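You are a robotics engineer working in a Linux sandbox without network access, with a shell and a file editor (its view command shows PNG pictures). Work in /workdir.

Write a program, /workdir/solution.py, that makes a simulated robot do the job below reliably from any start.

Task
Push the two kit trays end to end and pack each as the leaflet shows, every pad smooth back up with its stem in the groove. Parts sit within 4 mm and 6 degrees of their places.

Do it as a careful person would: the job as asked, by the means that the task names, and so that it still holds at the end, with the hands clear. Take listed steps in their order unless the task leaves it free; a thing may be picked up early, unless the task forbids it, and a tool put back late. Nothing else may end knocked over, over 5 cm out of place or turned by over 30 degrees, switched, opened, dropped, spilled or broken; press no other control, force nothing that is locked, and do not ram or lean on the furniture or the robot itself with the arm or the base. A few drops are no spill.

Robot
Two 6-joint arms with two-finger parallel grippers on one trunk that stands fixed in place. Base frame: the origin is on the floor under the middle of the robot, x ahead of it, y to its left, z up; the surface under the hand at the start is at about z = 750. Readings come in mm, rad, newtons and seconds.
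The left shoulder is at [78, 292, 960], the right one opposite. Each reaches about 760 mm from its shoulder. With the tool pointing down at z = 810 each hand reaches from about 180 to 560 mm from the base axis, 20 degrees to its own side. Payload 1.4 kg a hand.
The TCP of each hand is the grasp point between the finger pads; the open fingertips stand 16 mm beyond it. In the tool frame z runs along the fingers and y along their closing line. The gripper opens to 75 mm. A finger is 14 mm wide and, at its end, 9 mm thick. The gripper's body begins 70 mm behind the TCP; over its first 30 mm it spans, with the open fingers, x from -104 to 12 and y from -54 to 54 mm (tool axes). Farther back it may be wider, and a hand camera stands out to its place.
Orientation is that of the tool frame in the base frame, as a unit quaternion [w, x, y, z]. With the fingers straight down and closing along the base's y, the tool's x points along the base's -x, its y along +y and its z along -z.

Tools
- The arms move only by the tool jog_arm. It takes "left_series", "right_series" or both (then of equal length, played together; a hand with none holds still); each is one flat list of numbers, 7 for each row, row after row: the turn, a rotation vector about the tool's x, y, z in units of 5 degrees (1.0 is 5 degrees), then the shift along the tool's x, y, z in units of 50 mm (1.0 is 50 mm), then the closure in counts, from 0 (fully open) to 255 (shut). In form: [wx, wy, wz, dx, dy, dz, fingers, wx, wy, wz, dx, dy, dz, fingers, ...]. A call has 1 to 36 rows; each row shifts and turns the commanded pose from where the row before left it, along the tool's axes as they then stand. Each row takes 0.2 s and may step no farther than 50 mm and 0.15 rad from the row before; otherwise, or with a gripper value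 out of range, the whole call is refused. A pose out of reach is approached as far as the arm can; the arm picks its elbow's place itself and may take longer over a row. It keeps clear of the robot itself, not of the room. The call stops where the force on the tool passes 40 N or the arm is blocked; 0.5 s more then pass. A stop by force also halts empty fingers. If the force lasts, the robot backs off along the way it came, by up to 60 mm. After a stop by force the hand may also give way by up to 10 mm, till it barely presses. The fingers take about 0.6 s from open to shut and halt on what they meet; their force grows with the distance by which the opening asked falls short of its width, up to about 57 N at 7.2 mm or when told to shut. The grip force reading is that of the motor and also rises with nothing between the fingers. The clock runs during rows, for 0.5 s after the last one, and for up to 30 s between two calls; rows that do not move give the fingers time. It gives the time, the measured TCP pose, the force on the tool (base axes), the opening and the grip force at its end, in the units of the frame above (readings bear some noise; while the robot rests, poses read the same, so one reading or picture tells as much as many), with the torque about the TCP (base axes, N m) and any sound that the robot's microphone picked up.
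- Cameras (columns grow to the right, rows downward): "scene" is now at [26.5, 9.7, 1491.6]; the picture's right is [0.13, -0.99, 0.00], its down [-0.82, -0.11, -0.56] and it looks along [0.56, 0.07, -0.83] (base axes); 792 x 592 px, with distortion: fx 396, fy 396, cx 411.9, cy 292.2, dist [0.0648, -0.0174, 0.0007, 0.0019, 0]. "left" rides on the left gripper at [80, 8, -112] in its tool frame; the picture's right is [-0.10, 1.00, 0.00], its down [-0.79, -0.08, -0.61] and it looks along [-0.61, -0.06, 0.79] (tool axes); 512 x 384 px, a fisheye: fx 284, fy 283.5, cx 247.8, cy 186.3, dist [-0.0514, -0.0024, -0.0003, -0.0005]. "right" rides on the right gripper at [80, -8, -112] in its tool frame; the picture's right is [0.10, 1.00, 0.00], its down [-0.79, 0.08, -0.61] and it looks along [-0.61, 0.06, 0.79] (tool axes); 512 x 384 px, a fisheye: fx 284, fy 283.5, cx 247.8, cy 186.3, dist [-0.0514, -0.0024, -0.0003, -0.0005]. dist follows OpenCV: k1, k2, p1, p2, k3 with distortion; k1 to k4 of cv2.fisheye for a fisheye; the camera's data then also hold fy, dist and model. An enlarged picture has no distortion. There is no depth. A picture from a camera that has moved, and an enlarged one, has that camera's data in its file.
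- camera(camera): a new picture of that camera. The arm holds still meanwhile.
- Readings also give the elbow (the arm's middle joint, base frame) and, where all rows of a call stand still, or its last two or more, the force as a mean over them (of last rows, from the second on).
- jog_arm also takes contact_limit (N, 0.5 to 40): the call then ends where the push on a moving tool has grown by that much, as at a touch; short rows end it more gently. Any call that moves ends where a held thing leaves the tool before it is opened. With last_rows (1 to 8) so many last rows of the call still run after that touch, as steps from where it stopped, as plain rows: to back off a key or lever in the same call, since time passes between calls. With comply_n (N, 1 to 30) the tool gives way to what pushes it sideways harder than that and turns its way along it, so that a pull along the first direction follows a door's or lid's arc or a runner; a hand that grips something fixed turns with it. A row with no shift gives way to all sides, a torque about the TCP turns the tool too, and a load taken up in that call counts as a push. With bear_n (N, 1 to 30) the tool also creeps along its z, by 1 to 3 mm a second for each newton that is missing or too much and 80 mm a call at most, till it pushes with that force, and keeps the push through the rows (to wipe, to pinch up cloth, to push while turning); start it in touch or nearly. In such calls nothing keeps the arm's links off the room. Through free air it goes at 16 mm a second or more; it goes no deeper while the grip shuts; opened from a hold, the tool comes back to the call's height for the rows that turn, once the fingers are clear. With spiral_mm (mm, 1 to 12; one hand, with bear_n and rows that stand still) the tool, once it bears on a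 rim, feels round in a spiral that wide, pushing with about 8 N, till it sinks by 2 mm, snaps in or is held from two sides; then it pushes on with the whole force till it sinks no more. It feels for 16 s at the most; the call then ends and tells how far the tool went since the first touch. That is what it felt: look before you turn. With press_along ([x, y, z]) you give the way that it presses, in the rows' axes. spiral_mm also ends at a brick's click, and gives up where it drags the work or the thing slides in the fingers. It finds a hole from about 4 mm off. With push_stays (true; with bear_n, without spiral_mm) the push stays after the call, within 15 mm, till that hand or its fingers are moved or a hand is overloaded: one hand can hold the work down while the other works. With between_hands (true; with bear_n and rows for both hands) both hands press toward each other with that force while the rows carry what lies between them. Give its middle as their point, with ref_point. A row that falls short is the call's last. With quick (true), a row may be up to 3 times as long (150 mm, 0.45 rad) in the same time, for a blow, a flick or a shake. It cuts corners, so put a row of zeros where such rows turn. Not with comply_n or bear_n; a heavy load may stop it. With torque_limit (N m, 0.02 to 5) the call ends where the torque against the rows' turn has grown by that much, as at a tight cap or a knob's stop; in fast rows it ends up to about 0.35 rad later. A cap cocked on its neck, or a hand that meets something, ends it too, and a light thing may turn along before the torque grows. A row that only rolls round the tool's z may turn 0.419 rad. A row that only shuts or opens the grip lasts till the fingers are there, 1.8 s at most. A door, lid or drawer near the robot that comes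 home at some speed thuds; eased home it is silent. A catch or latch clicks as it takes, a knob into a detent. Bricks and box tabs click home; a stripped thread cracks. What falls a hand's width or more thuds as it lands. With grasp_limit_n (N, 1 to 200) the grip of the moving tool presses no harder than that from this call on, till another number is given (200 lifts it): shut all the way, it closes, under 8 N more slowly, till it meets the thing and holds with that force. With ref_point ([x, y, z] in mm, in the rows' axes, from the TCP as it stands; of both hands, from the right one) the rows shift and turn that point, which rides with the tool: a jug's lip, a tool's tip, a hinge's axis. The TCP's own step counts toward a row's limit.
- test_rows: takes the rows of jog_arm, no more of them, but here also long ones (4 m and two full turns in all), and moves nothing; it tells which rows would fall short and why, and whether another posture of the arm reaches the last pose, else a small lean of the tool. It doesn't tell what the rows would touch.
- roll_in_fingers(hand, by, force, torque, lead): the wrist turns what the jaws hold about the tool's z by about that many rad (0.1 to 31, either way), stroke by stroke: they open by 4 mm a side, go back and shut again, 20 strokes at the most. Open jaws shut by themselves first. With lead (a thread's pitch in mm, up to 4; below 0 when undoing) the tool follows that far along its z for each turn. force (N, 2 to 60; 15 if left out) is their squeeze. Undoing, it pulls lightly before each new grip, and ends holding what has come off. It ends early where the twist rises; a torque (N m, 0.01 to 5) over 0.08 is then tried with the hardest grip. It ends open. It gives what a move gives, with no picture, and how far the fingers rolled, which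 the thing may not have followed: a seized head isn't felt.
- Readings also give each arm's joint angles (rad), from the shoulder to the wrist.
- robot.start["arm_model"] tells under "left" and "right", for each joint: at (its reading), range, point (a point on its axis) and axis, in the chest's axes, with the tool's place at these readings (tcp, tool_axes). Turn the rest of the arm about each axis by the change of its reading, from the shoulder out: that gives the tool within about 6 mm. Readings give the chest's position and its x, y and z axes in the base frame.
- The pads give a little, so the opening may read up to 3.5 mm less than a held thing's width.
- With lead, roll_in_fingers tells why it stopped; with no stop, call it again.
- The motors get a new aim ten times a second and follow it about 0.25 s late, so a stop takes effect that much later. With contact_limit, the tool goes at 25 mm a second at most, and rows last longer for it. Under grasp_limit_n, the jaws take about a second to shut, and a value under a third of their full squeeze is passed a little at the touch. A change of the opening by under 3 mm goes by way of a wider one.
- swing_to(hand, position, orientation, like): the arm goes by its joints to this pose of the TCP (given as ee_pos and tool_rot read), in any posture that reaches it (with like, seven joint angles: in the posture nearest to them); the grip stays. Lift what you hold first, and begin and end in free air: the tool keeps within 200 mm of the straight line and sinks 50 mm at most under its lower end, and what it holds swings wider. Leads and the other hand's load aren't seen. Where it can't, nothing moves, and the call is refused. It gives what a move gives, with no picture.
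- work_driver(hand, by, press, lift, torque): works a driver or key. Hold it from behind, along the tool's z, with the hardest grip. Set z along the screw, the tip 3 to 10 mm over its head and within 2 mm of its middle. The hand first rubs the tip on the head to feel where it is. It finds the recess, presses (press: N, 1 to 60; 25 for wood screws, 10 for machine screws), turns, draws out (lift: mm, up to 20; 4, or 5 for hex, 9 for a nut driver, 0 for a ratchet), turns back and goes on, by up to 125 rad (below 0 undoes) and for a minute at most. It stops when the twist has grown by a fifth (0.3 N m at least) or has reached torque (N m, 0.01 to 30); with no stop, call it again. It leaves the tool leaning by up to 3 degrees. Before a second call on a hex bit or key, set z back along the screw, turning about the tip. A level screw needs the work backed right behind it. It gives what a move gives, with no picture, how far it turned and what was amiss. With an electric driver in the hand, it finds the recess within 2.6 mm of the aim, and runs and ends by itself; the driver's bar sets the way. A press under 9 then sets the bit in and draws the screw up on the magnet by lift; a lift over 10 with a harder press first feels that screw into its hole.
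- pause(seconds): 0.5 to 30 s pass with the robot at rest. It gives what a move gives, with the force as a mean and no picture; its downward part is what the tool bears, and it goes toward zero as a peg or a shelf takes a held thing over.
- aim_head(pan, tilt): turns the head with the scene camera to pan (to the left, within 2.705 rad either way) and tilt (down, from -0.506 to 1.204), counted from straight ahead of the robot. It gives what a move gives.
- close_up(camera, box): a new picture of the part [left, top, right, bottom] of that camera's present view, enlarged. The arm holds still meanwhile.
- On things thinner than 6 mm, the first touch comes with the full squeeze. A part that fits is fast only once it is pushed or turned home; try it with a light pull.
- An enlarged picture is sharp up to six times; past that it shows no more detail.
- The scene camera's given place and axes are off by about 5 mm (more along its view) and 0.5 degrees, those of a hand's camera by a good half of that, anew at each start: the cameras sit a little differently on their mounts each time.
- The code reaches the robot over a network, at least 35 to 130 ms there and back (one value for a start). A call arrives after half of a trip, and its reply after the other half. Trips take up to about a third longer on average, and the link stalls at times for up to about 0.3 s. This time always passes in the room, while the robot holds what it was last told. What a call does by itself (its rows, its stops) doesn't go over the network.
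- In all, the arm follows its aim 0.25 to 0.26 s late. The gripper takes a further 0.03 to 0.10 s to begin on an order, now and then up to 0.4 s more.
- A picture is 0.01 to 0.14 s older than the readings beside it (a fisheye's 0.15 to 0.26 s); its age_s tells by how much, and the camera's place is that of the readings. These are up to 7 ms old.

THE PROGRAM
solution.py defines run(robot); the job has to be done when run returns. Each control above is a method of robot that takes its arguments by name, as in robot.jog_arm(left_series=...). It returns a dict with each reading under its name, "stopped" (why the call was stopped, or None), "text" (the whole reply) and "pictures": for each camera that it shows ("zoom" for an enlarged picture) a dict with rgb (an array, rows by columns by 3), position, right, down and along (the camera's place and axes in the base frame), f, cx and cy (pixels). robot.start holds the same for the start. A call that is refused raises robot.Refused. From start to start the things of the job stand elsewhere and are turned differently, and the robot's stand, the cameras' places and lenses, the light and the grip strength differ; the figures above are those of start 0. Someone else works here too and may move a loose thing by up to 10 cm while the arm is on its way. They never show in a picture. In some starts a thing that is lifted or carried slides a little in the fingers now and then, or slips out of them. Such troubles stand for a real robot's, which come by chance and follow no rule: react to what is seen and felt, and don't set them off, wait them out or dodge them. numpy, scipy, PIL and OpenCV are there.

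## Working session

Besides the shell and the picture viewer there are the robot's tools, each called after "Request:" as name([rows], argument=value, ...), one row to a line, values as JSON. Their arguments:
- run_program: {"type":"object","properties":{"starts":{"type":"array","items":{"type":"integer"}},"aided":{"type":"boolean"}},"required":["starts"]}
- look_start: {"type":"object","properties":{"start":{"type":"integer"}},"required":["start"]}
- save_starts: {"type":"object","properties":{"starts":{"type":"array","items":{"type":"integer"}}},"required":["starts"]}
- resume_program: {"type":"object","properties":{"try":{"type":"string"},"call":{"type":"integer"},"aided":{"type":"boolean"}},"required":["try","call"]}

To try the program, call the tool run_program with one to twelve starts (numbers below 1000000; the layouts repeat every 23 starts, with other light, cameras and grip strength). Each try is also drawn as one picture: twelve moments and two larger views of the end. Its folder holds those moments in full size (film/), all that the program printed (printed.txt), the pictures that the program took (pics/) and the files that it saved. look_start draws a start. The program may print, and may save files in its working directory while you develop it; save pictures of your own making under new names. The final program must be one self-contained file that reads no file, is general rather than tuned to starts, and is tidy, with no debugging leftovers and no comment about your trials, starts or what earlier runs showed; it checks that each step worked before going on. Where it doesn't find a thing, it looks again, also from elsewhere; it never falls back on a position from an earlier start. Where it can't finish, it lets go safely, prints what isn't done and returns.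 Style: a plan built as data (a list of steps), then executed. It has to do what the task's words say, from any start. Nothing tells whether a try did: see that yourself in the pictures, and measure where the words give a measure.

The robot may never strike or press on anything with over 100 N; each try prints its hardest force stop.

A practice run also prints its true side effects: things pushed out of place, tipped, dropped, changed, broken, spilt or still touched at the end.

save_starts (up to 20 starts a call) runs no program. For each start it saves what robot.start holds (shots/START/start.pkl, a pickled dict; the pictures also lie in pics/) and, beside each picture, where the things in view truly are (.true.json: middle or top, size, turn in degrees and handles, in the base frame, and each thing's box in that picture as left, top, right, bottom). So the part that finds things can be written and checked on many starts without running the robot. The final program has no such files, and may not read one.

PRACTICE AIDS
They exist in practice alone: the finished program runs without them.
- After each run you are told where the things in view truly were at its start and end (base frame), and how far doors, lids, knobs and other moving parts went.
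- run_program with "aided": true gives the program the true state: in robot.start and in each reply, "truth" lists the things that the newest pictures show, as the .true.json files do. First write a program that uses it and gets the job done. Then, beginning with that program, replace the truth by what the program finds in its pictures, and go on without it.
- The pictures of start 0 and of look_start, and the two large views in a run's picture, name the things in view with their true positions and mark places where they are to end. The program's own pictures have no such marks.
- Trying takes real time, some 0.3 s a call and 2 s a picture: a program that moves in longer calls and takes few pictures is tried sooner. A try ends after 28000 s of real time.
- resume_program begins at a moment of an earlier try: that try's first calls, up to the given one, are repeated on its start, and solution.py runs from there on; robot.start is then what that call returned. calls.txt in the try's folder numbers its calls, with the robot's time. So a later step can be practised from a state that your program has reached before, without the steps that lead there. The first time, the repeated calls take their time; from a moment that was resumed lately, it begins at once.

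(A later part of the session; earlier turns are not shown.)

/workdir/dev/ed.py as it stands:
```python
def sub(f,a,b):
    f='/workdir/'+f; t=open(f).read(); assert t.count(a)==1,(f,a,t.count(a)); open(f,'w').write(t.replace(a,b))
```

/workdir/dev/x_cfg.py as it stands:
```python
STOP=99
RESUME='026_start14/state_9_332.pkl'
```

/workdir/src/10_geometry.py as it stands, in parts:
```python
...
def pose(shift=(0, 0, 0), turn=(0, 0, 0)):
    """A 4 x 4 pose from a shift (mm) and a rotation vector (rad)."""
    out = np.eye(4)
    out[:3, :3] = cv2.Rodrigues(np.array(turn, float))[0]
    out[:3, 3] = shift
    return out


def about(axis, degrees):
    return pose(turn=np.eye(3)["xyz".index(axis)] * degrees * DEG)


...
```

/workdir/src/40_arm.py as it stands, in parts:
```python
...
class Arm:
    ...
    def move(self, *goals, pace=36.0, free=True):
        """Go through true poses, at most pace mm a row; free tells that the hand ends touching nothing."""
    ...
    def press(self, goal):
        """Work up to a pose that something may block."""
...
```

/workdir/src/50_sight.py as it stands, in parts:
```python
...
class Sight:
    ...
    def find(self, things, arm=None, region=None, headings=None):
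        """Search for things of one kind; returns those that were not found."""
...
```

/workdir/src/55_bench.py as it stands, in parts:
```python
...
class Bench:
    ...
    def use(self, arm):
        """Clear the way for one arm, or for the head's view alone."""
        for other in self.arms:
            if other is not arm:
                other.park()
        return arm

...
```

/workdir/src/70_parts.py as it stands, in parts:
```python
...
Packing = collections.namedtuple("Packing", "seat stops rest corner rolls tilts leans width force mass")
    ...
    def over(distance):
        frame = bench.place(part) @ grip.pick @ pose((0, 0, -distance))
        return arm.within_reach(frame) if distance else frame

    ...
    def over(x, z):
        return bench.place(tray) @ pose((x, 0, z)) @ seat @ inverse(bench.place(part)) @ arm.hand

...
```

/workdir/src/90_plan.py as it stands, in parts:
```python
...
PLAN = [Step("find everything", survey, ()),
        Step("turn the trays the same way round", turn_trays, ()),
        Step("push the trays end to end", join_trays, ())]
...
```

```bash
cd /workdir && cat src/70_parts.py src/90_plan.py; cat dev/debug.py dev/go.sh dev/build.py
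```

```text
# ---------------------------------------------------------------- packing the parts
# seat: a part's place in its tray; stops: the (x, z) offsets from there through which it is brought,
# the last being as near as the fingers get; rest: where on a tray it can lie for a new grip.
# corner: where the fingertips' lowest edge goes, in the part's frame; rolls, tilts and leans: the
# hand's attitudes to choose from; width: of what is gripped; force: the squeeze; mass: in kg.

Packing = collections.namedtuple("Packing", "seat stops rest corner rolls tilts leans width force mass")
PACKING = {
    "post": Packing(pose((-10.6, 1.5, 53.3)) @ about("y", -3), ((0, 100), (0, 68), (0, 34), (0, 7), (0, -2)), None,
                    (0.5, 44.9, 22), (0,), (38, 40, 42, 35, 30), (0,), 24, 200, 0.37),
    "link": Packing(pose((44.7, -41, 74)), ((0, 34), (0, 20), (0, 11)), pose((-48, -20, 100)),
                    (0, 0, 9.2), (90, -90), (15, 20, 25, 10, 30, 5, 35, 40, 45), (0,), 17, 40, 0.05),
    "pad": Packing(pose((14, -27.8, 95)), ((0, 17), (0, 7), (0, 3)), None,
                   (-62.5, 0, 2.5), (0,), (30, 35, 40, 45, 50), (0,), 8.4, 200, 0.08),
    "pouch": Packing(pose((-27.3, -77, 84.5)) @ about("y", -11) @ pose((0, 0, -15)),
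                     ((-1, 45), (-1, 30), (-1, 12), (-5.5, 7)), None,
                     (22, 0, 23), (0,), (20, 25, 15), (0, 3, 6, 9, 12, 15, 18), 6, 15, 0.01),
    "cable": Packing(pose((13, 87, 73)) @ about("y", 10.5), ((0, 40), (0, 20), (0, 8), (0, 3)), pose((14, -27.8, 103)),
                     (-3, 1.7, 3), (0,), (20, 25, 15, 30, 10, 35, 5), (0, 4, 8), 10, 25, 0.02)}
Grip = collections.namedtuple("Grip", "room arm pick hold")
CARRYING = TABLE + 128


def opening(packing):
    return packing.width + 20


def clearance(world, points, ignored):
    """The least distance from points to the things that lie about."""
    least = 50.0
    for thing in world.things:
        if thing is not ignored and not thing.holder:
            local = carry(inverse(world.place(thing)), points)
            local = local[np.linalg.norm(local - thing.shape.middle, axis=1) < 180]
            for planes in thing.shape.blockers if len(local) else ():
                least = min(least, (local @ planes[:, :3].T + planes[:, 3]).max(1).min())
    return least


def choose_grip(bench, part, source, goal):
    """The grip that leaves most room at both ends of a part's way; room below 0 means there is none."""
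    packing, grips = PACKING[part.kind.name], []
    points = hand_points(opening(packing))
    for arm, roll, (rank, tilt) in itertools.product(bench.arms, packing.rolls, enumerate(packing.tilts)):
        hold = about("z", roll) @ about("y", -tilt) @ DOWN @ pose((-7, 0, -16))
        corner = pose(packing.corner)
        there = min(arm.spare(raised(goal @ corner @ hold, height)) for _, height in packing.stops)
        outward = np.sign((source[:3, 3] - arm.chain.points[0]) @ source[:3, 1])
        for lean in packing.leans if there > 0 else ():
            pick = corner @ about("x", outward * lean) @ hold
            here = min(arm.spare(raised(source @ pick, height)) for height in (0, 20))
            if here > 0:
                room = min(there, here, 2 * clearance(bench.world, carry(source @ pick, points), part))
                grips.append((min(room, 16) - 0.3 * rank - 0.9 * lean, Grip(room - 3, arm, pick, corner @ hold)))
    return max(grips, key=lambda each: each[0])[1] if grips else Grip(-1000, None, None, None)


def cross_over(bench, arm, goal, part=None):
    """Bring a hand to a pose by way of a height that clears the trays."""
    def aloft(frame):
        points = carry(inverse(arm.hand) @ bench.place(part), part.shape.bulk) if part else [(0, 0, 20)]
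        return arm.within_reach(raised(frame, max(0, CARRYING - carry(frame, points)[:, 2].min())))

    arm.move(aloft(arm.hand), aloft(goal), goal)


def pick_up(bench, part, grip):
    packing, arm, world = PACKING[part.kind.name], bench.use(grip.arm), bench.world

    def over(distance):
        frame = bench.place(part) @ grip.pick @ pose((0, 0, -distance))
        return arm.within_reach(frame) if distance else frame

    arm.closure = 255 * (1 - opening(packing) / 75)
    cross_over(bench, arm, over(95))
    bench.expect(arm, part)
    arm.move(over(32))
    bench.expect(arm, part)
    arm.settle(over(14), 2)
    arm.settle(over(0))
    arm.open(0, grasp_limit_n=packing.force)
    if abs(arm.gap - packing.width + 1) > 4:
        raise Trouble(f"{part.name} is not properly between the fingers ({arm.gap:.0f} mm)")
    slip = inverse(arm.hand) @ over(0)
    held = arm.hand @ pose((slip[0, 3], 0, slip[2, 3]), (0, to_six(slip)[4], 0)) @ inverse(grip.hold)
    world.put(part, held, sigmas((1.2, 1, 1.2), (1.5, 2.5, 1.5)), arm)
    arm.bear(Load(packing.mass, carry(part.frame, part.shape.middle)))
    arm.move(arm.within_reach(raised(arm.hand, 25)), pace=15)


def line_up(bench, part, tray):
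    """See how a part sits in the fingers, and where it is over its tray."""
    arm = part.holder
    if arm.gap < PACKING[part.kind.name].width - 5:
        raise Trouble(f"{part.name} slipped out of the fingers")
    bench.world.loosen(part, sigmas((1, 0.2, 1), (0.3, 2, 0.3)), inverse(part.frame))
    held, there = map(any, zip(bench.sight.look(arm, part, tray), bench.sight.look(None, part, tray)))
    if not held and part.shape is not POUCH:
        raise Trouble(f"{part.name} is not seen in the fingers")
    if not there:
        raise Trouble(f"{tray.name} is not where it was")


def put_down(bench, part, tray, seat, stops):
    packing, arm, world = PACKING[part.kind.name], part.holder, bench.world

    def over(x, z):
        return bench.place(tray) @ pose((x, 0, z)) @ seat @ inverse(bench.place(part)) @ arm.hand

    cross_over(bench, arm, arm.within_reach(raised(over(*stops[0]), 25)), part)
    line_up(bench, part, tray)
    arm.settle(over(*stops[0]), 2)
    line_up(bench, part, tray)
    for stop in stops[:-1]:
        arm.settle(over(*stop))
    arm.move(over(*stops[-1]), pace=6, free=False)
    if (arm.hand - over(*stops[-1]))[2, 3] > 5:
        raise Trouble(f"{part.name} does not go down into its place")
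    arm.bear(NO_LOAD)
    if packing.mass > 0.05:
        arm.move(over(*stops[-1]), pace=6, free=False)
    arm.open(packing.width + 4)
    world.put(part, bench.place(tray) @ seat, sigmas(2.5, 4))
    arm.move(arm.within_reach(raised(arm.hand, 22)), pace=10)
    arm.closure = 0
    arm.move(arm.within_reach(raised(arm.hand, 60)))


def pack(bench, kind, index):
    """Put one part of a kind into a tray."""
    packing, tray = PACKING[kind], bench.trays[index]
    loose = [part for part in bench.things[kind] if part not in bench.packed]
    goal = bench.place(tray) @ packing.seat
    grips = {part: choose_grip(bench, part, bench.place(part), goal) for part in loose}
    part = max(loose, key=lambda each: min(grips[each].room, 10) - 0.01 * np.linalg.norm((bench.place(each) - goal)[:3, 3]))
    grip = grips[part]
    if grip.room < 0 and packing.rest is not None:
        routes = [(choose_grip(bench, part, bench.place(part), bench.place(stand) @ packing.rest),
                   choose_grip(bench, part, bench.place(stand) @ packing.rest, goal), stand) for stand in bench.trays]
        first, grip, stand = max(routes, key=lambda route: min(route[0].room, route[1].room))
        if min(first.room, grip.room) >= 0:
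            pick_up(bench, part, first)
            put_down(bench, part, stand, packing.rest, ((0, 16), (0, 4), (0, 0)))
    if grip.room < 0:
        raise Trouble(f"there is no grip that takes {part.name} to {tray.name}")
    pick_up(bench, part, grip)
    put_down(bench, part, tray, packing.seat, packing.stops)
    bench.packed[part] = tray
    bench.sight.look(grip.arm, tray, part)

# ---------------------------------------------------------------- the plan

Step = collections.namedtuple("Step", "what action arguments")
PLAN = [Step("find everything", survey, ()),
        Step("turn the trays the same way round", turn_trays, ()),
        Step("push the trays end to end", join_trays, ())]
PLAN += [Step(f"pack a {kind} into the {side} tray", pack, (kind, index))
         for kind in ("post", "link", "pad", "pouch", "cable") for index, side in ((1, "left"), (0, "right"))]


def recover(bench):
    for arm in bench.arms:
        arm.park()


def perform(bench, step):
    """Try a step a few times; True if it worked."""
    for _ in range(4):
        try:
            step.action(bench, *step.arguments)
            return True
        except Trouble as trouble:
            print(f"{step.what}: {trouble}")
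            recover(bench)
    return False


def run(robot):
    bench = Bench(robot)
    for step in PLAN:
        if not perform(bench, step):
            print("not done:", step.what)
            break
    bench.use(None)
# ---- development only
import pickle, time
np.set_printoptions(precision=1, suppress=True, linewidth=200)
_count=[0]; _shown=[]; _T0=time.time()
def six(f): return np.round(to_six(f)/sigmas(1,1),1).tolist()
def _draw(view,items,fits):
    im=np.ascontiguousarray((255*(view.rgb/255.)**.6).astype('u1'))
    for shape,rel,others,color in fits:
        for p in edges(view,shape,rel,others)[1]: cv2.circle(im,tuple((p*16).astype(int)),12,color,-1,cv2.LINE_AA,4)
    return im
_obs=World.observe; _match=World.match; _learn=World.learn; _pic=Sight.picture
_last={}
def _picture(self,arm,points):
    v=_pic(self,arm,points)
    if v is not None: _count[0]+=1; v.n=_count[0]; v.fits=[]
    return v
def _m(self,view,thing,slack=0.0):
    f=_match(self,view,thing,slack); _last.setdefault('fits',[]).append(f); return f
def _save(view): cv2.imwrite(f'v{view.n:03d}.jpg',_draw(view,None,view.fits)[:,:,::-1],[cv2.IMWRITE_JPEG_QUALITY,88])
def _o(self,view,thing):
    _last['fits']=[]; before=self.relative(view,thing); others=self.around(view,thing)
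    r=_obs(self,view,thing); f=max(_last['fits'],key=lambda f:f.share)
    print(f"  v{view.n} {view.arm.side[0] if view.arm else 's'} {thing.name}: {r} {'/'.join(f'{g.share:.2f}' for g in _last['fits'])} L{f.length:.0f} d={six(inverse(before)@(self.relative(view,thing) if r else f.pose))}")
    view.fits.append((thing.shape,self.relative(view,thing) if r else f.pose,others,(0,255,0) if r else (255,0,0))); _save(view)
    return r
World.observe=_o; World.match=_m; Sight.picture=_picture
_admit=Sight.admit
def _a(self,thing,frame,arm=None):
    r=_admit(self,thing,frame,arm); print(f'  v{_count[0]} admit {thing.name} {r}',six(self.world.place(thing) if r else frame)); return r
Sight.admit=_a
def calib(world):
    for k in world.blocks:
        if isinstance(k,tuple) and k[1] in('joints','mount','stand'): print('   ',k[0].side,k[1],world.value(k)/(DEG if k[1] in('joints','sag') else sigmas(1,1)))
    print('    scene',world.value('scene')/sigmas(1,1))
# ---- harness: call count, truth, saved states
class _Robot:
    def __init__(s,r): s.r=r; s.n=0; s.start=r.start; s.Refused=r.Refused; s.truth=[]; s.t=0
    def __getattr__(s,k):
        f=getattr(s.r,k)
        def g(**kw):
            o=f(**kw); s.n+=1; s.t=o.get('time_s',s.t)
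            if o.get('truth'): s.truth=o['truth']
            if o.get('stopped'): print('  STOPPED',o['stopped'])
            for l in o.get('text','').splitlines():
                if any(w in l.lower() for w in('sound','heard','thud','click')): print('  SOUND',l[:200])
            s.last=o; return o
        return g
_G=globals(); _rb=[None]
def _names(): return {id(v):k for k,v in _G.items() if isinstance(v,(type,Shape))}
def _dump(bench,name):
    names=_names()
    class P(pickle.Pickler):
        def persistent_id(s,o):
            if o is _rb[0]: return '@robot'
            return names.get(id(o)) if isinstance(o,(type,Shape)) and getattr(o,'__module__','')==Shape.__module__ else None
    for v in bench.sight.lenses.values(): v.rgb=v.rgb[:2,:2]; v.tones={}; v.slopes={}
    P(open(name,'wb')).dump(bench)
def _load(path):
    class U(pickle.Unpickler):
        def persistent_load(s,k): return _rb[0] if k=='@robot' else _G[k]
    b=U(open(path,'rb')).load()
    for a in b.arms:
        if not isinstance(a.load,tuple): a.load=NO_LOAD
        a.fingers.shape=hand_shape(round(a.gap))
    for k,ts in b.things.items():
        for t in ts: t.kind=KINDS[k]
    return b
_perform=perform; _run=run; RESUME=None; STOP=99; RETRY=False; VERB=False; ZOOM=True
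def perform(bench,step):
    i=PLAN.index(step) if step in PLAN else -1; r=_rb[0]
    _B[0]=bench
    if i==STOP: _dump(bench,f'state_{i}_{r.n}.pkl')
    if i>=STOP: return True
    _dump(bench,f'state_{i}_{r.n}.pkl'); print(f'== {i} {step.what} call {r.n} t {r.t:.0f} real {time.time()-_T0:.0f}')
    return _perform(bench,step) if RETRY else _once(bench,step)
def run(robot):
    global Bench
    r=_rb[0]=_Robot(robot)
    if RESUME:
        _,i,n=RESUME.split('/')[-1][:-4].split('_'); r.n=int(n); b=_B[0]=_load('/workdir/runs/'+RESUME)
        for s in PLAN[int(i):]:
            if not perform(b,s): print('not done',s.what); break
        b.use(None)
    else: _run(r)
    _report(r)
    print(f'== end call {r.n} t {r.t:.0f} real {time.time()-_T0:.0f}')
_B=[None]
_MID={'post':(7.5,0,1),'link':(0,0,8),'pad':(-11,0,4),'pouch':(0,0,15),'cable':(3.5,1.7,8.5)}
def _tframe(k): return flat(*k['centre'][:2],750,k['yaw']+90)
def _cmp(bench,part,tray):
    T=_rb[0].truth; c=carry(bench.place(part),_MID[part.kind.name]); tp=bench.place(tray)
    near=lambda name,p:min([t for t in T if name in t['name']],key=lambda t:np.linalg.norm(np.subtract(t['centre'],p)),default=None)
    t,k=near(part.kind.name+(' ' if part.kind.name in('link','cable') else ''),c),near('kit tray',tp[:3,3]+(0,0,50))
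    if t and k: print('    belief',carry(inverse(tp),c),'minus truth',carry(inverse(tp),c)-carry(inverse(_tframe(k)),t['centre']),'yaw',t['yaw']-k['yaw']-90,'tilt',t['tilt'],'z',np.subtract(t['foot_top_z'],750))
def _report(r):
    if r.start.get('truth') is None and not r.truth: return
    r.camera(camera='scene'); T=r.truth; trays=[t for t in T if t['name']=='kit tray']; b=_B[0]
    for t in T:
        if t['name'].startswith('kit') and t not in trays and trays:
            k=min(trays,key=lambda k:np.hypot(*np.subtract(k['centre'],t['centre'])[:2])); p=carry(inverse(_tframe(k)),t['centre'])
            if abs(p[0])<75 and abs(p[1])<120: print(' TRUE',t['name'][4:],'tray',k['centre'][1],p,'yaw',wrapped(t['yaw']-k['yaw']-90),'tilt',t['tilt'],'z',np.subtract(t['foot_top_z'],750))
    if ZOOM and b:
        for n,t in zip('RL',b.trays):
            if t.frame is not None: cv2.imwrite(f'end_{n}.jpg',_pic(b.sight,None,carry(b.place(t),TRAY.points)).rgb[:,:,::-1])
_lu=line_up
def line_up(bench,part,tray):
    try: _lu(bench,part,tray)
    finally: _cmp(bench,part,tray)
_push=push
def push(bench,tray,goal,spot):
    print(f' push {tray.name} at {spot.point[:2]} way {spot.way[:2]} need {shortfall(spot,bench.place(tray),goal):.1f} from {six(bench.place(tray))}')
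    _push(bench,tray,goal,spot); print(f'  -> left {shortfall(spot,bench.place(tray),goal):.1f} at {six(bench.place(tray))}')
_settle=Arm.settle
def _s(self,goal,*a,**k):
    n=_rb[0].n
    try: _settle(self,goal,*a,**k)
    finally: print(f'  settle {self.side[0]} x{_rb[0].n-n} {np.round(difference(self.hand,goal)/sigmas(1,1),1).tolist()}'+(f' bias {self.friction.mean[:,0]*1e3} F {self.force}' if VERB else ''))
Arm.settle=_s
_track=Bench.track
def _t(self,arm,thing):
    _track(self,arm,thing); print('    hand in thing',six(inverse(self.place(thing))@arm.hand@inverse(WEDGE)),'F',arm.force)
Bench.track=_t
def _once(bench,step):
    try: step.action(bench,*step.arguments); return True
    except Trouble as e:
        print('TROUBLE',e); recover(bench); return False
_pick=pick_up; _put=put_down; _open=Arm.open; _pack=pack
def pick_up(bench,part,grip):
    print(f' pick {part.name} {grip.arm.side} room {grip.room:.0f} at {six(bench.place(part))} grip {six(grip.pick@inverse(DOWN))}')
    _pick(bench,part,grip); a=grip.arm; print('  lifted gap',a.gap,'F',a.force,'lead',a.lead()*1e3,'bias',a.friction.mean[:,0]*1e3,'band',a.friction.mean[:,1]*1e3)
def put_down(bench,part,tray,seat,stops):
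    _cur[:]=bench,part,tray,seat
    try: _put(bench,part,tray,seat,stops)
    finally: _cur[:]=[]
_cur=[]
def _op(self,gap,**k):
    if _cur: b,p,t,s=_cur; print('  release at',six(inverse(b.place(t)@s)@b.place(p)),'F',self.force,'lead',self.lead()*1e3,'bias',self.friction.mean[:,0]*1e3)
    h=self.hand; _open(self,gap,**k); print(f'  open {gap:.0f}: gap {self.gap} force {_rb[0].last[self.side+"_grasp_force"]} hand moved',np.round(difference(self.hand,h)/sigmas(1,1),1).tolist())
Arm.open=_op
def pack(bench,kind,index):
    _pack(bench,kind,index)
    for p,t in bench.packed.items():
        if p.kind.name==kind and t is bench.trays[index]: print(' PACKED',p.name,'off',six(inverse(bench.place(t)@PACKING[kind].seat)@bench.place(p)),'tray',six(bench.place(t))); _cmp(bench,p,t)
PLAN[:]=[s._replace(action=pack) if s.action is _pack else s for s in PLAN]
#!/bin/bash
# usage: go.sh STOP [RUN/state_file] [extra python]
cd /workdir; { echo "STOP=$1"; [ -n "$2" ] && echo "RESUME='$2'"; echo "$3"; } > dev/x_cfg.py; python dev/build.py dev/debug.py dev/x_cfg.py
import glob,sys
def text(upto=None):
    return "\n".join(open(f).read().rstrip("\n")+"\n" for f in sorted(glob.glob('/workdir/src/*.py')) if upto is None or f.split('/')[-1][:2]<=upto)
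if __name__=='__main__':
    t=text()
    for extra in sys.argv[1:]: t+="\n\n"+open(extra).read()
    compile(t,'solution.py','exec'); open('/workdir/solution.py','w').write(t); print(len(t.splitlines()),'lines')
```

```bash
cd /workdir; cat dev/S.py dev/lg.sh dev/tv.py dev/ed.py; ls runs | tail -20; ls start0/pics shots/0
```

```text
import sys,glob,pickle,json,time,os
sys.path.insert(0,'/workdir/dev')
for _f in sorted(glob.glob('/workdir/src/*.py')): exec(compile(open(_f).read(),_f,'exec'))
from cam import load,tile,save
np.set_printoptions(precision=2,suppress=True,linewidth=170)
class Stub:
    def __init__(s,start,side,pic):
        s.side=side; s.chain=Chain(start,side); s.read(start); s.load=0
        s.mount=inverse(s.chain.forward(s.angles))@View(pic).given
    def read(s,r): s.angles=np.array(r[s.side+'_joint angles'])[Chain.JOINTS]
    def weight(s,a): return s.chain.weight(a,0)
def draw(view,items,gam=.6,scale=1,color=(255,0,0)):
    im=(255*(view.rgb/255.)**gam).astype('u1')
    if scale!=1: im=cv2.resize(im,None,fx=scale,fy=scale,interpolation=cv2.INTER_CUBIC)
    im=np.ascontiguousarray(im)
    for k,(shape,rel) in enumerate(items):
        if carry(rel,shape.middle)[2]<20: continue
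        px=edges(view,shape,rel,[o for j,o in enumerate(items) if j!=k])[1]
        for p in px: cv2.circle(im,tuple((((p+.5)*scale-.5)*16).astype(int)),14,color,-1,cv2.LINE_AA,4)
    return im
def drawworld(w,view,**k): return draw(view,[(t.shape,w.relative(view,t)) for t in w.things],**k)
def ortho(v,rel,o,ex,ey,ur,vr,S=6,gam=.6,grid=5):
    U,V=np.meshgrid(np.arange(ur[0],ur[1],1/S),np.arange(vr[1],vr[0],-1/S)); P=np.array(o)+U[...,None]*np.array(ex)+V[...,None]*np.array(ey)
    uv=v.pixels(carry(rel,P)).astype('f4'); im=(255*(cv2.remap(v.rgb,uv[...,0],uv[...,1],cv2.INTER_CUBIC)/255.)**gam).astype('u1')
    if grid:
      for u in range(int(ur[0]//grid*grid),int(ur[1]),grid):
        for w in range(int(vr[0]//grid*grid),int(vr[1]),grid): cv2.circle(im,(int((u-ur[0])*S),int((vr[1]-w)*S)),1,(255,0,0) if u==0 or w==0 else (255,255,0) if u%25==0 or w%25==0 else (0,255,255),-1)
    return im
def ld(path):
    G=globals()
    class U(pickle.Unpickler):
        def persistent_load(s,k): return None if k=='@robot' else G[k]
        def find_class(s,m,n): return G[n] if n in G and not m.startswith('numpy') else super().find_class(m,n)
    b=U(open('/workdir/runs/'+path,'rb')).load()
    for a in b.arms:
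        if not isinstance(a.load,tuple): a.load=NO_LOAD
    return b
def six(f): return np.round(to_six(f)/sigmas(1,1),1).tolist()
def resid(v,shape,rel,others=()):
    pts,px,n,j=edges(v,shape,rel,list(others)); scale=v.focal[0]/np.linalg.norm(carry(rel,pts),axis=1)
    gap,c=nearest_edge(v.tone(shape.tone),px,n,max(3,round(1.2*scale.mean()))); return pts,gap/scale,c
def pic(run,name,arm=None):
    v=View(load(f'/workdir/runs/{run}/pics/{name}'),arm)
    if arm: arm.reading=v.given@inverse(arm.mount); arm.angles=arm.chain.posture(arm.reading)[0]
    return v
#!/bin/bash
grep -vE "admit| True [01]\.[7-9]| True 1.00|settle . x[01] |hand in thing" /workdir/runs/$1/printed.txt | cut -c1-${2:-190}; ls /workdir/runs/$1 | grep pkl | tr '\n' ' '
import sys,cv2,numpy as np
from cam import tile
run=sys.argv[1]; cols=int(sys.argv[2]); w=int(sys.argv[3]); ims=[]
for n in sys.argv[4:]:
    im=cv2.imread(f'/workdir/runs/{run}/v{int(n):03d}.jpg') if n.isdigit() else cv2.imread(f'/workdir/runs/{run}/{n}')
    if im is None: continue
    s=min(w/im.shape[1],w*.8/im.shape[0]); im=cv2.resize(im,None,fx=s,fy=s,interpolation=cv2.INTER_AREA if s<1 else cv2.INTER_CUBIC); cv2.putText(im,n[-16:],(5,18),0,.6,(0,255,255),2); ims.append(im)
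cv2.imwrite('/workdir/v/a.png',tile(ims,cols))
def sub(f,a,b):
    f='/workdir/'+f; t=open(f).read(); assert t.count(a)==1,(f,a,t.count(a)); open(f,'w').write(t.replace(a,b))
014_start15
015_start14
016_start15
017_start15
018_start14
019_start14
020_start14
021_start14
022_start14
023_start14
024_start14
025_start14
026_start14
027_start14
028_start14
029_start14
030_start14
031_start14
032_start14
033_start14
shots/0:
pics
start.pkl

start0/pics:
000_left.json
000_left.png
000_right.json
000_right.png
000_scene.json
000_scene.png
```

View /workdir/start0/pics/000_scene.png

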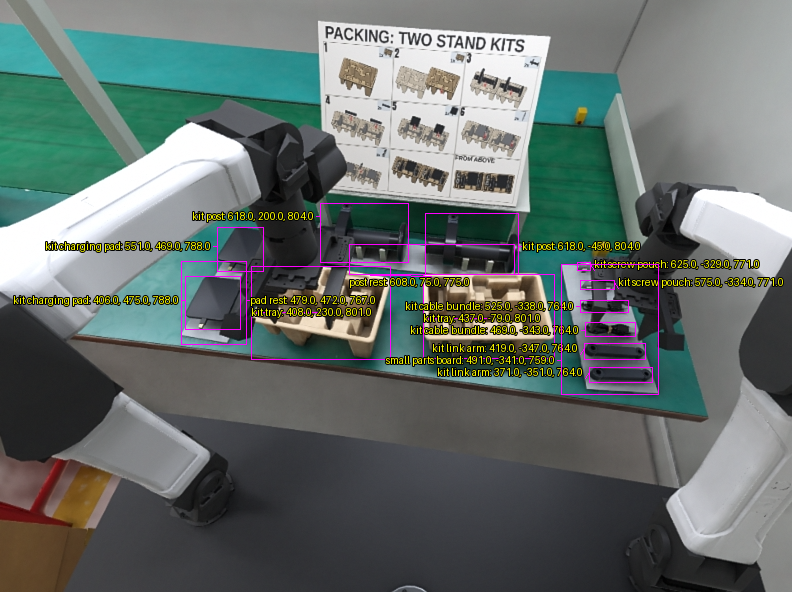

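```bash
cd /workdir && ls v | head -80; ls runs/007_start15/pics | sed -n 1,200p | grep -v json | tail -15; cat dev/x_cab.py; cat shots/0/pics/*scene*.true.json | head -60
```

```text
a.png
above.png
above_raw.png
b.png
c.png
066_right.png
070_right.png
071_zoom.png
072_zoom.png
073_zoom.png
074_zoom.png
075_zoom.png
076_zoom.png
077_zoom.png
078_zoom.png
079_zoom.png
def probe(bench):
    bench.use(None); cs=bench.things['cable']; print(bench.sight.find(cs)); part=min(cs,key=lambda c:bench.place(c)[0,3]); arm=bench.right; world=bench.world
    def tr():
        t=min([t for t in _rb[0].truth if 'cable' in t['name']],key=lambda t:np.linalg.norm(np.subtract(t['centre'],bench.place(part)[:3,3]))); return t['centre'],t['yaw'],t['tilt'],t['foot_top_z']
    for x,z in ((-3,3),(-30,3),(-19,3),(8,3),(20,3),(-3,7)):
        hold=pose((x,1,z))@about('y',-20)@DOWN@pose((-7,0,-16))
        over=lambda d:bench.place(part)@hold@pose((0,0,-d))
        arm.closure=255*(1-40/75); cross_over(bench,arm,over(60)) if x==-3 and z==3 else arm.move(over(45))
        bench.expect(arm,part); arm.settle(over(14),2); arm.settle(over(0)); bench.expect(arm,part); print('== corner',x,z,'before',tr())
        src=bench.place(part); h0=arm.hand; arm.open(0,grasp_limit_n=25)
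        world.put(part,src,sigmas((2,3,1),(6,3,4)),arm); bench.sight.look(arm,part); print('   closed',tr(),'corner in part',six(inverse(bench.place(part))@arm.hand@pose((7,0,16))@inverse(DOWN)))
        h=arm.hand; arm.move(raised(h,25),pace=15); world.loosen(part,sigmas(1,4),inverse(part.frame)); bench.sight.look(arm,part); print('   lifted',arm.gap,tr(),'corner in part',six(inverse(bench.place(part))@arm.hand@pose((7,0,16))@inverse(DOWN)))
        arm.press(h); arm.open(40); world.put(part,src,sigmas((3,4,.5),(1,1,5))); arm.move(over(45)); bench.expect(arm,part)
PLAN[11:]=[Step('probe',probe,())]
{"time_s": 0.0, "things": [{"name": "kit post", "centre": [618.0, 200.0, 804.0], "size": [92.0, 107.0, 199.0], "yaw": 0.0, "tilt": 90, "foot_top_z": [753.0, 854.0], "box": [320, 203, 408, 262]}, {"name": "kit link arm", "centre": [371.0, -351.0, 764.0], "size": [109.0, 19.0, 16.0], "yaw": -83.0, "tilt": 0, "foot_top_z": [756.0, 772.0], "box": [589, 367, 652, 382]}, {"name": "kit charging pad", "centre": [406.0, 475.0, 788.0], "size": [86.0, 123.0, 8.0], "yaw": -90.0, "tilt": 0, "foot_top_z": [784.0, 792.0], "box": [185, 276, 240, 329]}, {"name": "kit screw pouch", "centre": [575.0, -334.0, 771.0], "size": [66.0, 30.0, 6.0], "yaw": -85.0, "tilt": 90, "foot_top_z": [756.0, 786.0], "box": [580, 280, 614, 289]}, {"name": "kit cable bundle", "centre": [469.0, -343.0, 764.0], "size": [91.0, 29.0, 17.0], "yaw": -87.0, "tilt": 0, "foot_top_z": [756.0, 773.0], "box": [585, 322, 635, 336]}, {"name": "kit tray", "centre": [437.0, -79.0, 801.0], "size": [235.0, 147.0, 103.0], "yaw": -82.0, "tilt": 0, "foot_top_z": [750.0, 853.0], "box": [423, 274, 554, 358]}, {"name": "kit post", "centre": [618.0, -45.0, 804.0], "size": [92.0, 107.0, 199.0], "yaw": 0.0, "tilt": 90, "foot_top_z": [753.0,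 854.0], "box": [425, 213, 518, 274]}, {"name": "kit link arm", "centre": [419.0, -347.0, 764.0], "size": [109.0, 19.0, 16.0], "yaw": -86.0, "tilt": 0, "foot_top_z": [756.0, 772.0], "box": [584, 343, 645, 359]}, {"name": "kit charging pad", "centre": [551.0, 469.0, 788.0], "size": [86.0, 123.0, 8.0], "yaw": -95.0, "tilt": 0, "foot_top_z": [784.0, 792.0], "box": [217, 227, 263, 271]}, {"name": "kit screw pouch", "centre": [625.0, -329.0, 771.0], "size": [66.0, 30.0, 6.0], "yaw": -85.0, "tilt": 90, "foot_top_z": [756.0, 786.0], "box": [577, 262, 590, 270]}, {"name": "kit cable bundle", "centre": [525.0, -338.0, 764.0], "size": [91.0, 29.0, 17.0], "yaw": -84.0, "tilt": 0, "foot_top_z": [756.0, 773.0], "box": [580, 300, 628, 312]}, {"name": "kit tray", "centre": [408.0, 230.0, 801.0], "size": [235.0, 147.0, 103.0], "yaw": -94.0, "tilt": 0, "foot_top_z": [750.0, 853.0], "box": [251, 266, 390, 359]}, {"name": "small parts board", "centre": [491.0, -341.0, 759.0], "size": [130.0, 300.0, 18.0], "yaw": -85.0, "tilt": 0, "foot_top_z": [750.0, 768.0], "box": [561, 264, 658, 394]}, {"name": "pad rest", "centre": [479.0, 472.0, 767.0], "size": [100.0, 285.0, 34.0], "yaw": -93.0, "tilt": 0, "foot_top_z": [750.0, 784.0], "box": [181, 261, 246, 344]}, {"name": "post rest", "centre": [608.0, 75.0, 775.0], "size": [460.0, 80.0, 50.0], "yaw": -90.0, "tilt": 0, "foot_top_z": [750.0, 800.0], "box": [349, 244, 514, 274]}]}
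```

View /workdir/v/above.png

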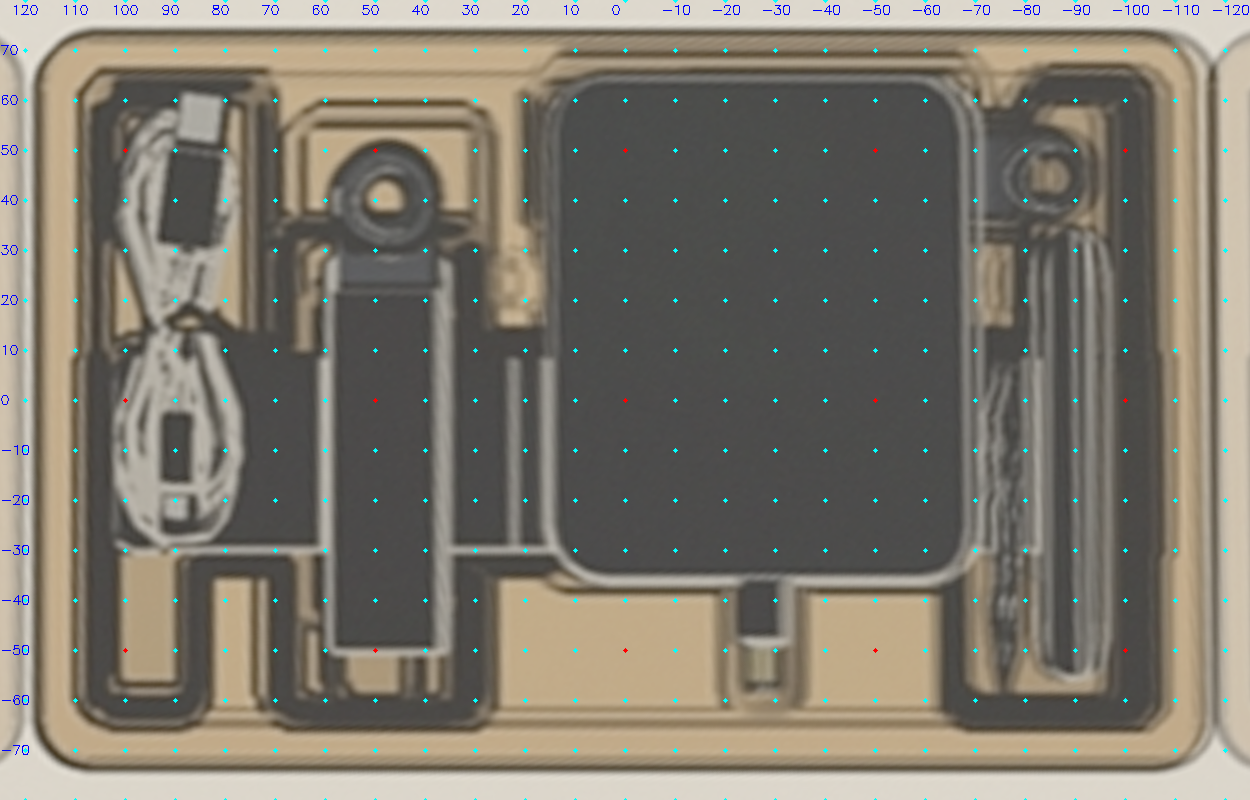

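```bash
cd /workdir/dev && python - <<'E'
from ed import sub
sub('src/70_parts.py','''    "cable": Packing(pose((13, 87, 73)) @ about("y", 10.5), ((0, 40), (0, 20), (0, 8), (0, 3)), pose((14, -27.8, 103)),
                     (-3, 1.7, 3), (0,), (20, 25, 15, 30, 10, 35, 5), (0, 4, 8), 10, 25, 0.02)}''','''    "cable": Packing(pose((13, 88, 71)) @ about("y", 10.5), ((0, 42), (0, 22), (0, 10), (0, 4)), pose((14, -27.8, 104.5)),
                     (-3, 0.5, 5.5), (0,), (20, 25, 15, 30, 10, 35, 5), (0, 4, 8), 17, 25, 0.02)}''')
sub('src/70_parts.py','''    arm.move(over(*stops[-1]), pace=6, free=False)
    if (arm.hand''','''    arm.press(over(*stops[-1]))
    if (arm.hand''')
E
cd /workdir; cat > dev/x_pre.py <<'E'
_pk=pack
def _pack2(bench,kind,index):
    if index==1: bench.use(None); print(bench.sight.find(bench.things['cable']))
    _pk(bench,kind,index)
PLAN[:]=[s._replace(action=_pack2) if s.arguments[:1]==('cable',) else s for s in PLAN]
E
dev/go.sh 99 030_start14/state_11_388.pkl "$(cat dev/x_pre.py)"; ls runs/030_start14/*.pkl
```

```text
1538 lines
runs/030_start14/state_10_361.pkl
runs/030_start14/state_11_388.pkl
runs/030_start14/state_9_332.pkl
```

Request:
resume_program(try="030_start14", call=388, aided=true)

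```text
start 14: the program ran to its end; ended at 698 s after 68 calls; force stops 0; side effects: kit cable1 is still touched; picture: runs/034_start14/film.png
truly, at the start (base frame, mm): kit post middle [568.0, 99.0, 804.0], turned 0.0 degrees; kit link arm middle [341.0, -391.0, 764.0], turned -90.0 degrees; kit charging pad middle [367.0, 382.0, 788.0], turned -79.0 degrees; kit screw pouch middle [546.0, -399.0, 771.0], turned -92.0 degrees; kit cable bundle middle [439.0, -395.0, 764.0], turned -94.0 degrees; kit tray middle [397.0, -136.0, 801.0], turned -80.0 degrees; kit post middle [568.0, -146.0, 804.0], turned 0.0 degrees; kit link arm middle [389.0, -393.0, 764.0], turned -93.0 degrees; kit charging pad middle [511.0, 402.0, 788.0], turned -84.0 degrees; kit screw pouch middle [596.0, -401.0, 771.0], turned -92.0 degrees; kit cable bundle middle [495.0, -397.0, 764.0], turned -91.0 degrees; kit tray middle [401.0, 154.0, 801.0], turned 90.0 degrees; post rest middle [558.0, -25.0, 775.0], turned -90.0 degrees; pad rest middle [439.0, 392.0, 767.0], turned -82.0 degrees; small parts board middle [461.0, -396.0, 759.0], turned -92.0 degrees; leaflet middle [718.0, -10.0, 1017.0], turned -91.0 degrees
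truly, at the end (base frame, mm): kit post middle [389.0, 151.0, 805.0], turned -1.0 degrees; kit link arm middle [441.0, -123.0, 832.0], turned -89.0 degrees; kit charging pad middle [396.0, 124.0, 849.0], turned -90.0 degrees; kit screw pouch middle [365.0, 75.0, 836.0], turned 1.0 degrees; kit cable bundle middle [184.0, 559.0, 973.0], turned 50.0 degrees; kit tray middle [395.0, -84.0, 801.0], turned -89.0 degrees; kit post middle [393.0, -79.0, 805.0], turned 0.0 degrees; kit link arm middle [436.0, 112.0, 832.0], turned -91.0 degrees; kit charging pad middle [401.0, -111.0, 852.0], turned -89.0 degrees; kit screw pouch middle [369.0, -157.0, 835.0], turned -5.0 degrees; kit cable bundle middle [494.0, -397.0, 764.0], turned -91.0 degrees; kit tray middle [391.0, 151.0, 801.0], turned -89.0 degrees; pad rest middle [439.0, 392.0, 767.0], turned -82.0 degrees; small parts board middle [460.0, -396.0, 759.0], turned -92.0 degrees
, -0.1, 0.0, 0.0, 0.1, 0.0]
  release at [0.4, 1.5, 2.5, 0.1, -0.3, 0.1] F [-0.7 -1.9  2.8] lead [  3.   20.8  11.8 -14.8   6.4   2. ] bias [ 6.1  1.2 -4.4  0.9  1.8  0.8]
  open 21: gap 21.1 force 0.0 hand moved [0.4, -0.8, -4.6, -0.1, 0.1, -0.1]
 pick cable 1 left room 24 at [410.4, -114.4, 854.1, 0.0, 0.2, -0.5] grip [-6.4, 0.5, 22.6, 0.0, -35.0, 0.0]
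  v10 l cable 1: True 0.77 L154 d=[3.2, 2.2, 5.0, -0.9, -4.7, 0.2]
  v11 l cable 1: True 0.63/0.67 L168 d=[0.1, 1.6, 0.3, 0.4, -0.1, -0.0]
  settle l x2 [0.6, -0.1, 0.5, -0.1, -0.0, 0.1]
  settle l x2 [0.4, -0.0, -0.2, -0.1, -0.1, -0.0]
  open 0: gap 17.1 force 21.5 hand moved [-0.4, 0.2, -0.3, 0.2, -0.0, -0.3]
  lifted gap 17.1 F [-0.1  0.3 -1.1] lead [  0.2 -17.7 -19.4   8.8  -4.5  -2. ] bias [ -0.5  -2.7 -11.5   4.3   0.1  -4.5] band [ 3.5 14.8  6.2  3.1  6.   4.2]
  v12 l cable 1: True 0.61/0.65 L182 d=[-0.4, -0.6, 1.1, 0.0, 0.5, -0.6]
  v12 l tray 1: True 0.81 L396 d=[-0.0, 0.6, -0.6, -0.1, 0.1, 0.2]
  v13 s cable 1: True 0.59/0.88 L120 d=[-2.2, 0.2, 0.3, -0.2, 0.1, -0.1]
  v13 s tray 1: True 0.77/0.96 L608 d=[0.0, 0.0, -0.0, -0.0, -0.0, 0.0]
    belief [ 16.7  88.9 151.4] minus truth [1.2 1.1 3.4] yaw 0.0 tilt 11 z [131. 165.]
  settle l x3 [-0.7, -0.5, -0.7, -0.1, 0.3, 0.0]
  v14 l cable 1: True 0.64/0.64 L184 d=[0.0, -0.0, 0.1, -0.0, 0.2, -0.0]
  v14 l tray 1: True 0.87 L400 d=[-0.3, -0.7, -0.3, 0.0, -0.0, -0.0]
  v15 s cable 1: True 0.69/0.88 L102 d=[-0.7, -0.1, -0.1, -0.2, -0.2, 0.0]
  v15 s tray 1: True 0.74/0.94 L544 d=[-0.0, 0.0, -0.0, -0.0, -0.0, 0.0]
    belief [ 17.6  90.6 120.6] minus truth [2.  0.9 3.6] yaw 0.0 tilt 11 z [100. 134.]
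  settle l x0 [-0.3, 1.0, -0.1, -0.3, 0.3, -0.0]
  settle l x6 [1.4, 0.6, 2.7, -0.2, -0.4, 0.1]
  settle l x6 [0.8, 0.1, 13.3, -0.2, -1.3, -0.0]
TROUBLE the left hand did not get to its place
not done pack a cable into the left tray
 TRUE post tray 151.0 [-2.  0. 55.] yaw -2.0 tilt 90 z [  7. 102.]
 TRUE link arm tray -84.0 [ 45.3 -39.8  82. ] yaw -90.0 tilt 0 z [73. 90.]
 TRUE charging pad tray 151.0 [  4.5 -27.1  99. ] yaw -91.0 tilt 0 z [ 95. 103.]
 TRUE screw pouch tray 151.0 [-27.3 -75.5  86. ] yaw 0.0 tilt 89 z [ 54. 117.]
 TRUE post tray -84.0 [-1.9  5.  55. ] yaw -1.0 tilt 90 z [  7. 102.]
 TRUE link arm tray 151.0 [ 44.3 -39.8  82. ] yaw -92.0 tilt 0 z [73. 90.]
 TRUE charging pad tray -84.0 [  5.5 -27.1 102. ] yaw -90.0 tilt 4 z [ 94. 110.]
 TRUE screw pouch tray -84.0 [-27.3 -72.5  85. ] yaw -6.0 tilt 92 z [ 55. 114.]
== end call 456 t 698 real 177
```

```bash
cd /workdir; cat runs/034_start14/printed.txt | cut -c1-200 | head -40; cd dev; python tv.py 034_start14 3 520 7 8 10 11 12 13 14 15 film.png
```

```text
== 11 pack a cable into the left tray call 388 t 0 real 0
  v2 admit cable 1 True [438.3, -398.8, 756.0, 0.2, -0.4, -94.1]
  v3 admit cable 2 True [494.8, -402.2, 756.0, 0.1, -0.6, -91.6]
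[]
 pick cable 1 right room 23 at [438.2, -398.8, 756.0, 0.2, -0.4, -94.2] grip [-1.9, 0.5, 22.9, 0.0, -20.0, 0.0]
  v4 r cable 1: True 0.79 L310 d=[0.7, -2.2, 0.7, 0.1, -0.1, -0.3]
  v5 r cable 1: True 0.64/0.78 L306 d=[1.2, -0.9, 1.5, -0.1, 0.3, -0.2]
  settle r x3 [0.5, -0.5, -0.6, -0.0, 0.2, 0.0]
  settle r x4 [0.6, 0.8, -0.2, -0.0, -0.1, 0.1]
  open 0: gap 16.7 force 22.2 hand moved [0.9, 0.2, -0.0, -0.0, -0.2, -0.1]
  lifted gap 16.7 F [ 0.2 -0.5 -2.5] lead [  6.2 -16.   -3.    0.6   5.    4.2] bias [ 4.6 -1.7  3.9 -5.1 -1.7  2.5] band [ 3.8 13.5  9.1  7.1  7.3  4.6]
  v6 r cable 1: True 0.61/0.62 L100 d=[-0.0, -0.0, -0.4, -0.0, -1.0, 0.0]
  v6 r tray 2: True 0.86 L476 d=[1.4, 3.6, 4.2, 0.5, -0.3, 0.1]
  v7 s cable 1: None 0.00 L0 d=[0.0, 0.0, 0.0, 0.0, 0.0, 0.0]
  v7 s tray 2: True 0.76/0.94 L620 d=[0.1, 0.0, -0.0, 0.0, -0.0, 0.0]
    belief [ 17.1 -31.2 149.6] minus truth [ 4.6 -1.  -2.4] yaw -1.0 tilt 1 z [143. 161.]
  settle r x1 [-1.3, -0.1, 0.2, -0.0, 0.0, 0.2]
  v8 r cable 1: True 0.64/0.69 L96 d=[-0.2, -0.0, -0.4, 0.1, -0.8, 0.0]
  v8 r tray 2: True 0.73/0.81 L496 d=[-1.0, 0.8, -0.8, 0.6, 0.2, -0.1]
  v9 s cable 1: None 0.00 L0 d=[0.0, 0.0, 0.0, 0.0, 0.0, 0.0]
  v9 s tray 2: True 0.75/0.93 L604 d=[0.1, 0.0, -0.0, 0.0, -0.0, 0.0]
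    belief [ 16.5 -25.7 130.6] minus truth [ 4.9  0.5 -1.4] yaw -1.0 tilt 1 z [123. 140.]
  settle r x2 [0.2, -0.3, 0.1, 0.1, -0.0, -0.1]
  settle r x2 [-0.8, -0.1, 0.0, 0.0, 0.1, 0.0]
  release at [0.4, 1.5, 2.5, 0.1, -0.3, 0.1] F [-0.7 -1.9  2.8] lead [  3.   20.8  11.8 -14.8   6.4   2. ] bias [ 6.1  1.2 -4.4  0.9  1.8  0.8]
  open 21: gap 21.1 force 0.0 hand moved [0.4, -0.8, -4.6, -0.1, 0.1, -0.1]
 pick cable 1 left room 24 at [410.4, -114.4, 854.1, 0.0, 0.2, -0.5] grip [-6.4, 0.5, 22.6, 0.0, -35.0, 0.0]
  v10 l cable 1: True 0.77 L154 d=[3.2, 2.2, 5.0, -0.9, -4.7, 0.2]
  v11 l cable 1: True 0.63/0.67 L168 d=[0.1, 1.6, 0.3, 0.4, -0.1, -0.0]
  settle l x2 [0.6, -0.1, 0.5, -0.1, -0.0, 0.1]
  settle l x2 [0.4, -0.0, -0.2, -0.1, -0.1, -0.0]
  open 0: gap 17.1 force 21.5 hand moved [-0.4, 0.2, -0.3, 0.2, -0.0, -0.3]
  lifted gap 17.1 F [-0.1  0.3 -1.1] lead [  0.2 -17.7 -19.4   8.8  -4.5  -2. ] bias [ -0.5  -2.7 -11.5   4.3   0.1  -4.5] band [ 3.5 14.8  6.2  3.1  6.   4.2]
  v12 l cable 1: True 0.61/0.65 L182 d=[-0.4, -0.6, 1.1, 0.0, 0.5, -0.6]
  v12 l tray 1: True 0.81 L396 d=[-0.0, 0.6, -0.6, -0.1, 0.1, 0.2]
  v13 s cable 1: True 0.59/0.88 L120 d=[-2.2, 0.2, 0.3, -0.2, 0.1, -0.1]
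  v13 s tray 1: True 0.77/0.96 L608 d=[0.0, 0.0, -0.0, -0.0, -0.0, 0.0]
    belief [ 16.7  88.9 151.4] minus truth [1.2 1.1 3.4] yaw 0.0 tilt 11 z [131. 165.]
  settle l x3 [-0.7, -0.5, -0.7, -0.1, 0.3, 0.0]
  v14 l cable 1: True 0.64/0.64 L184 d=[0.0, -0.0, 0.1, -0.0, 0.2, -0.0]
```

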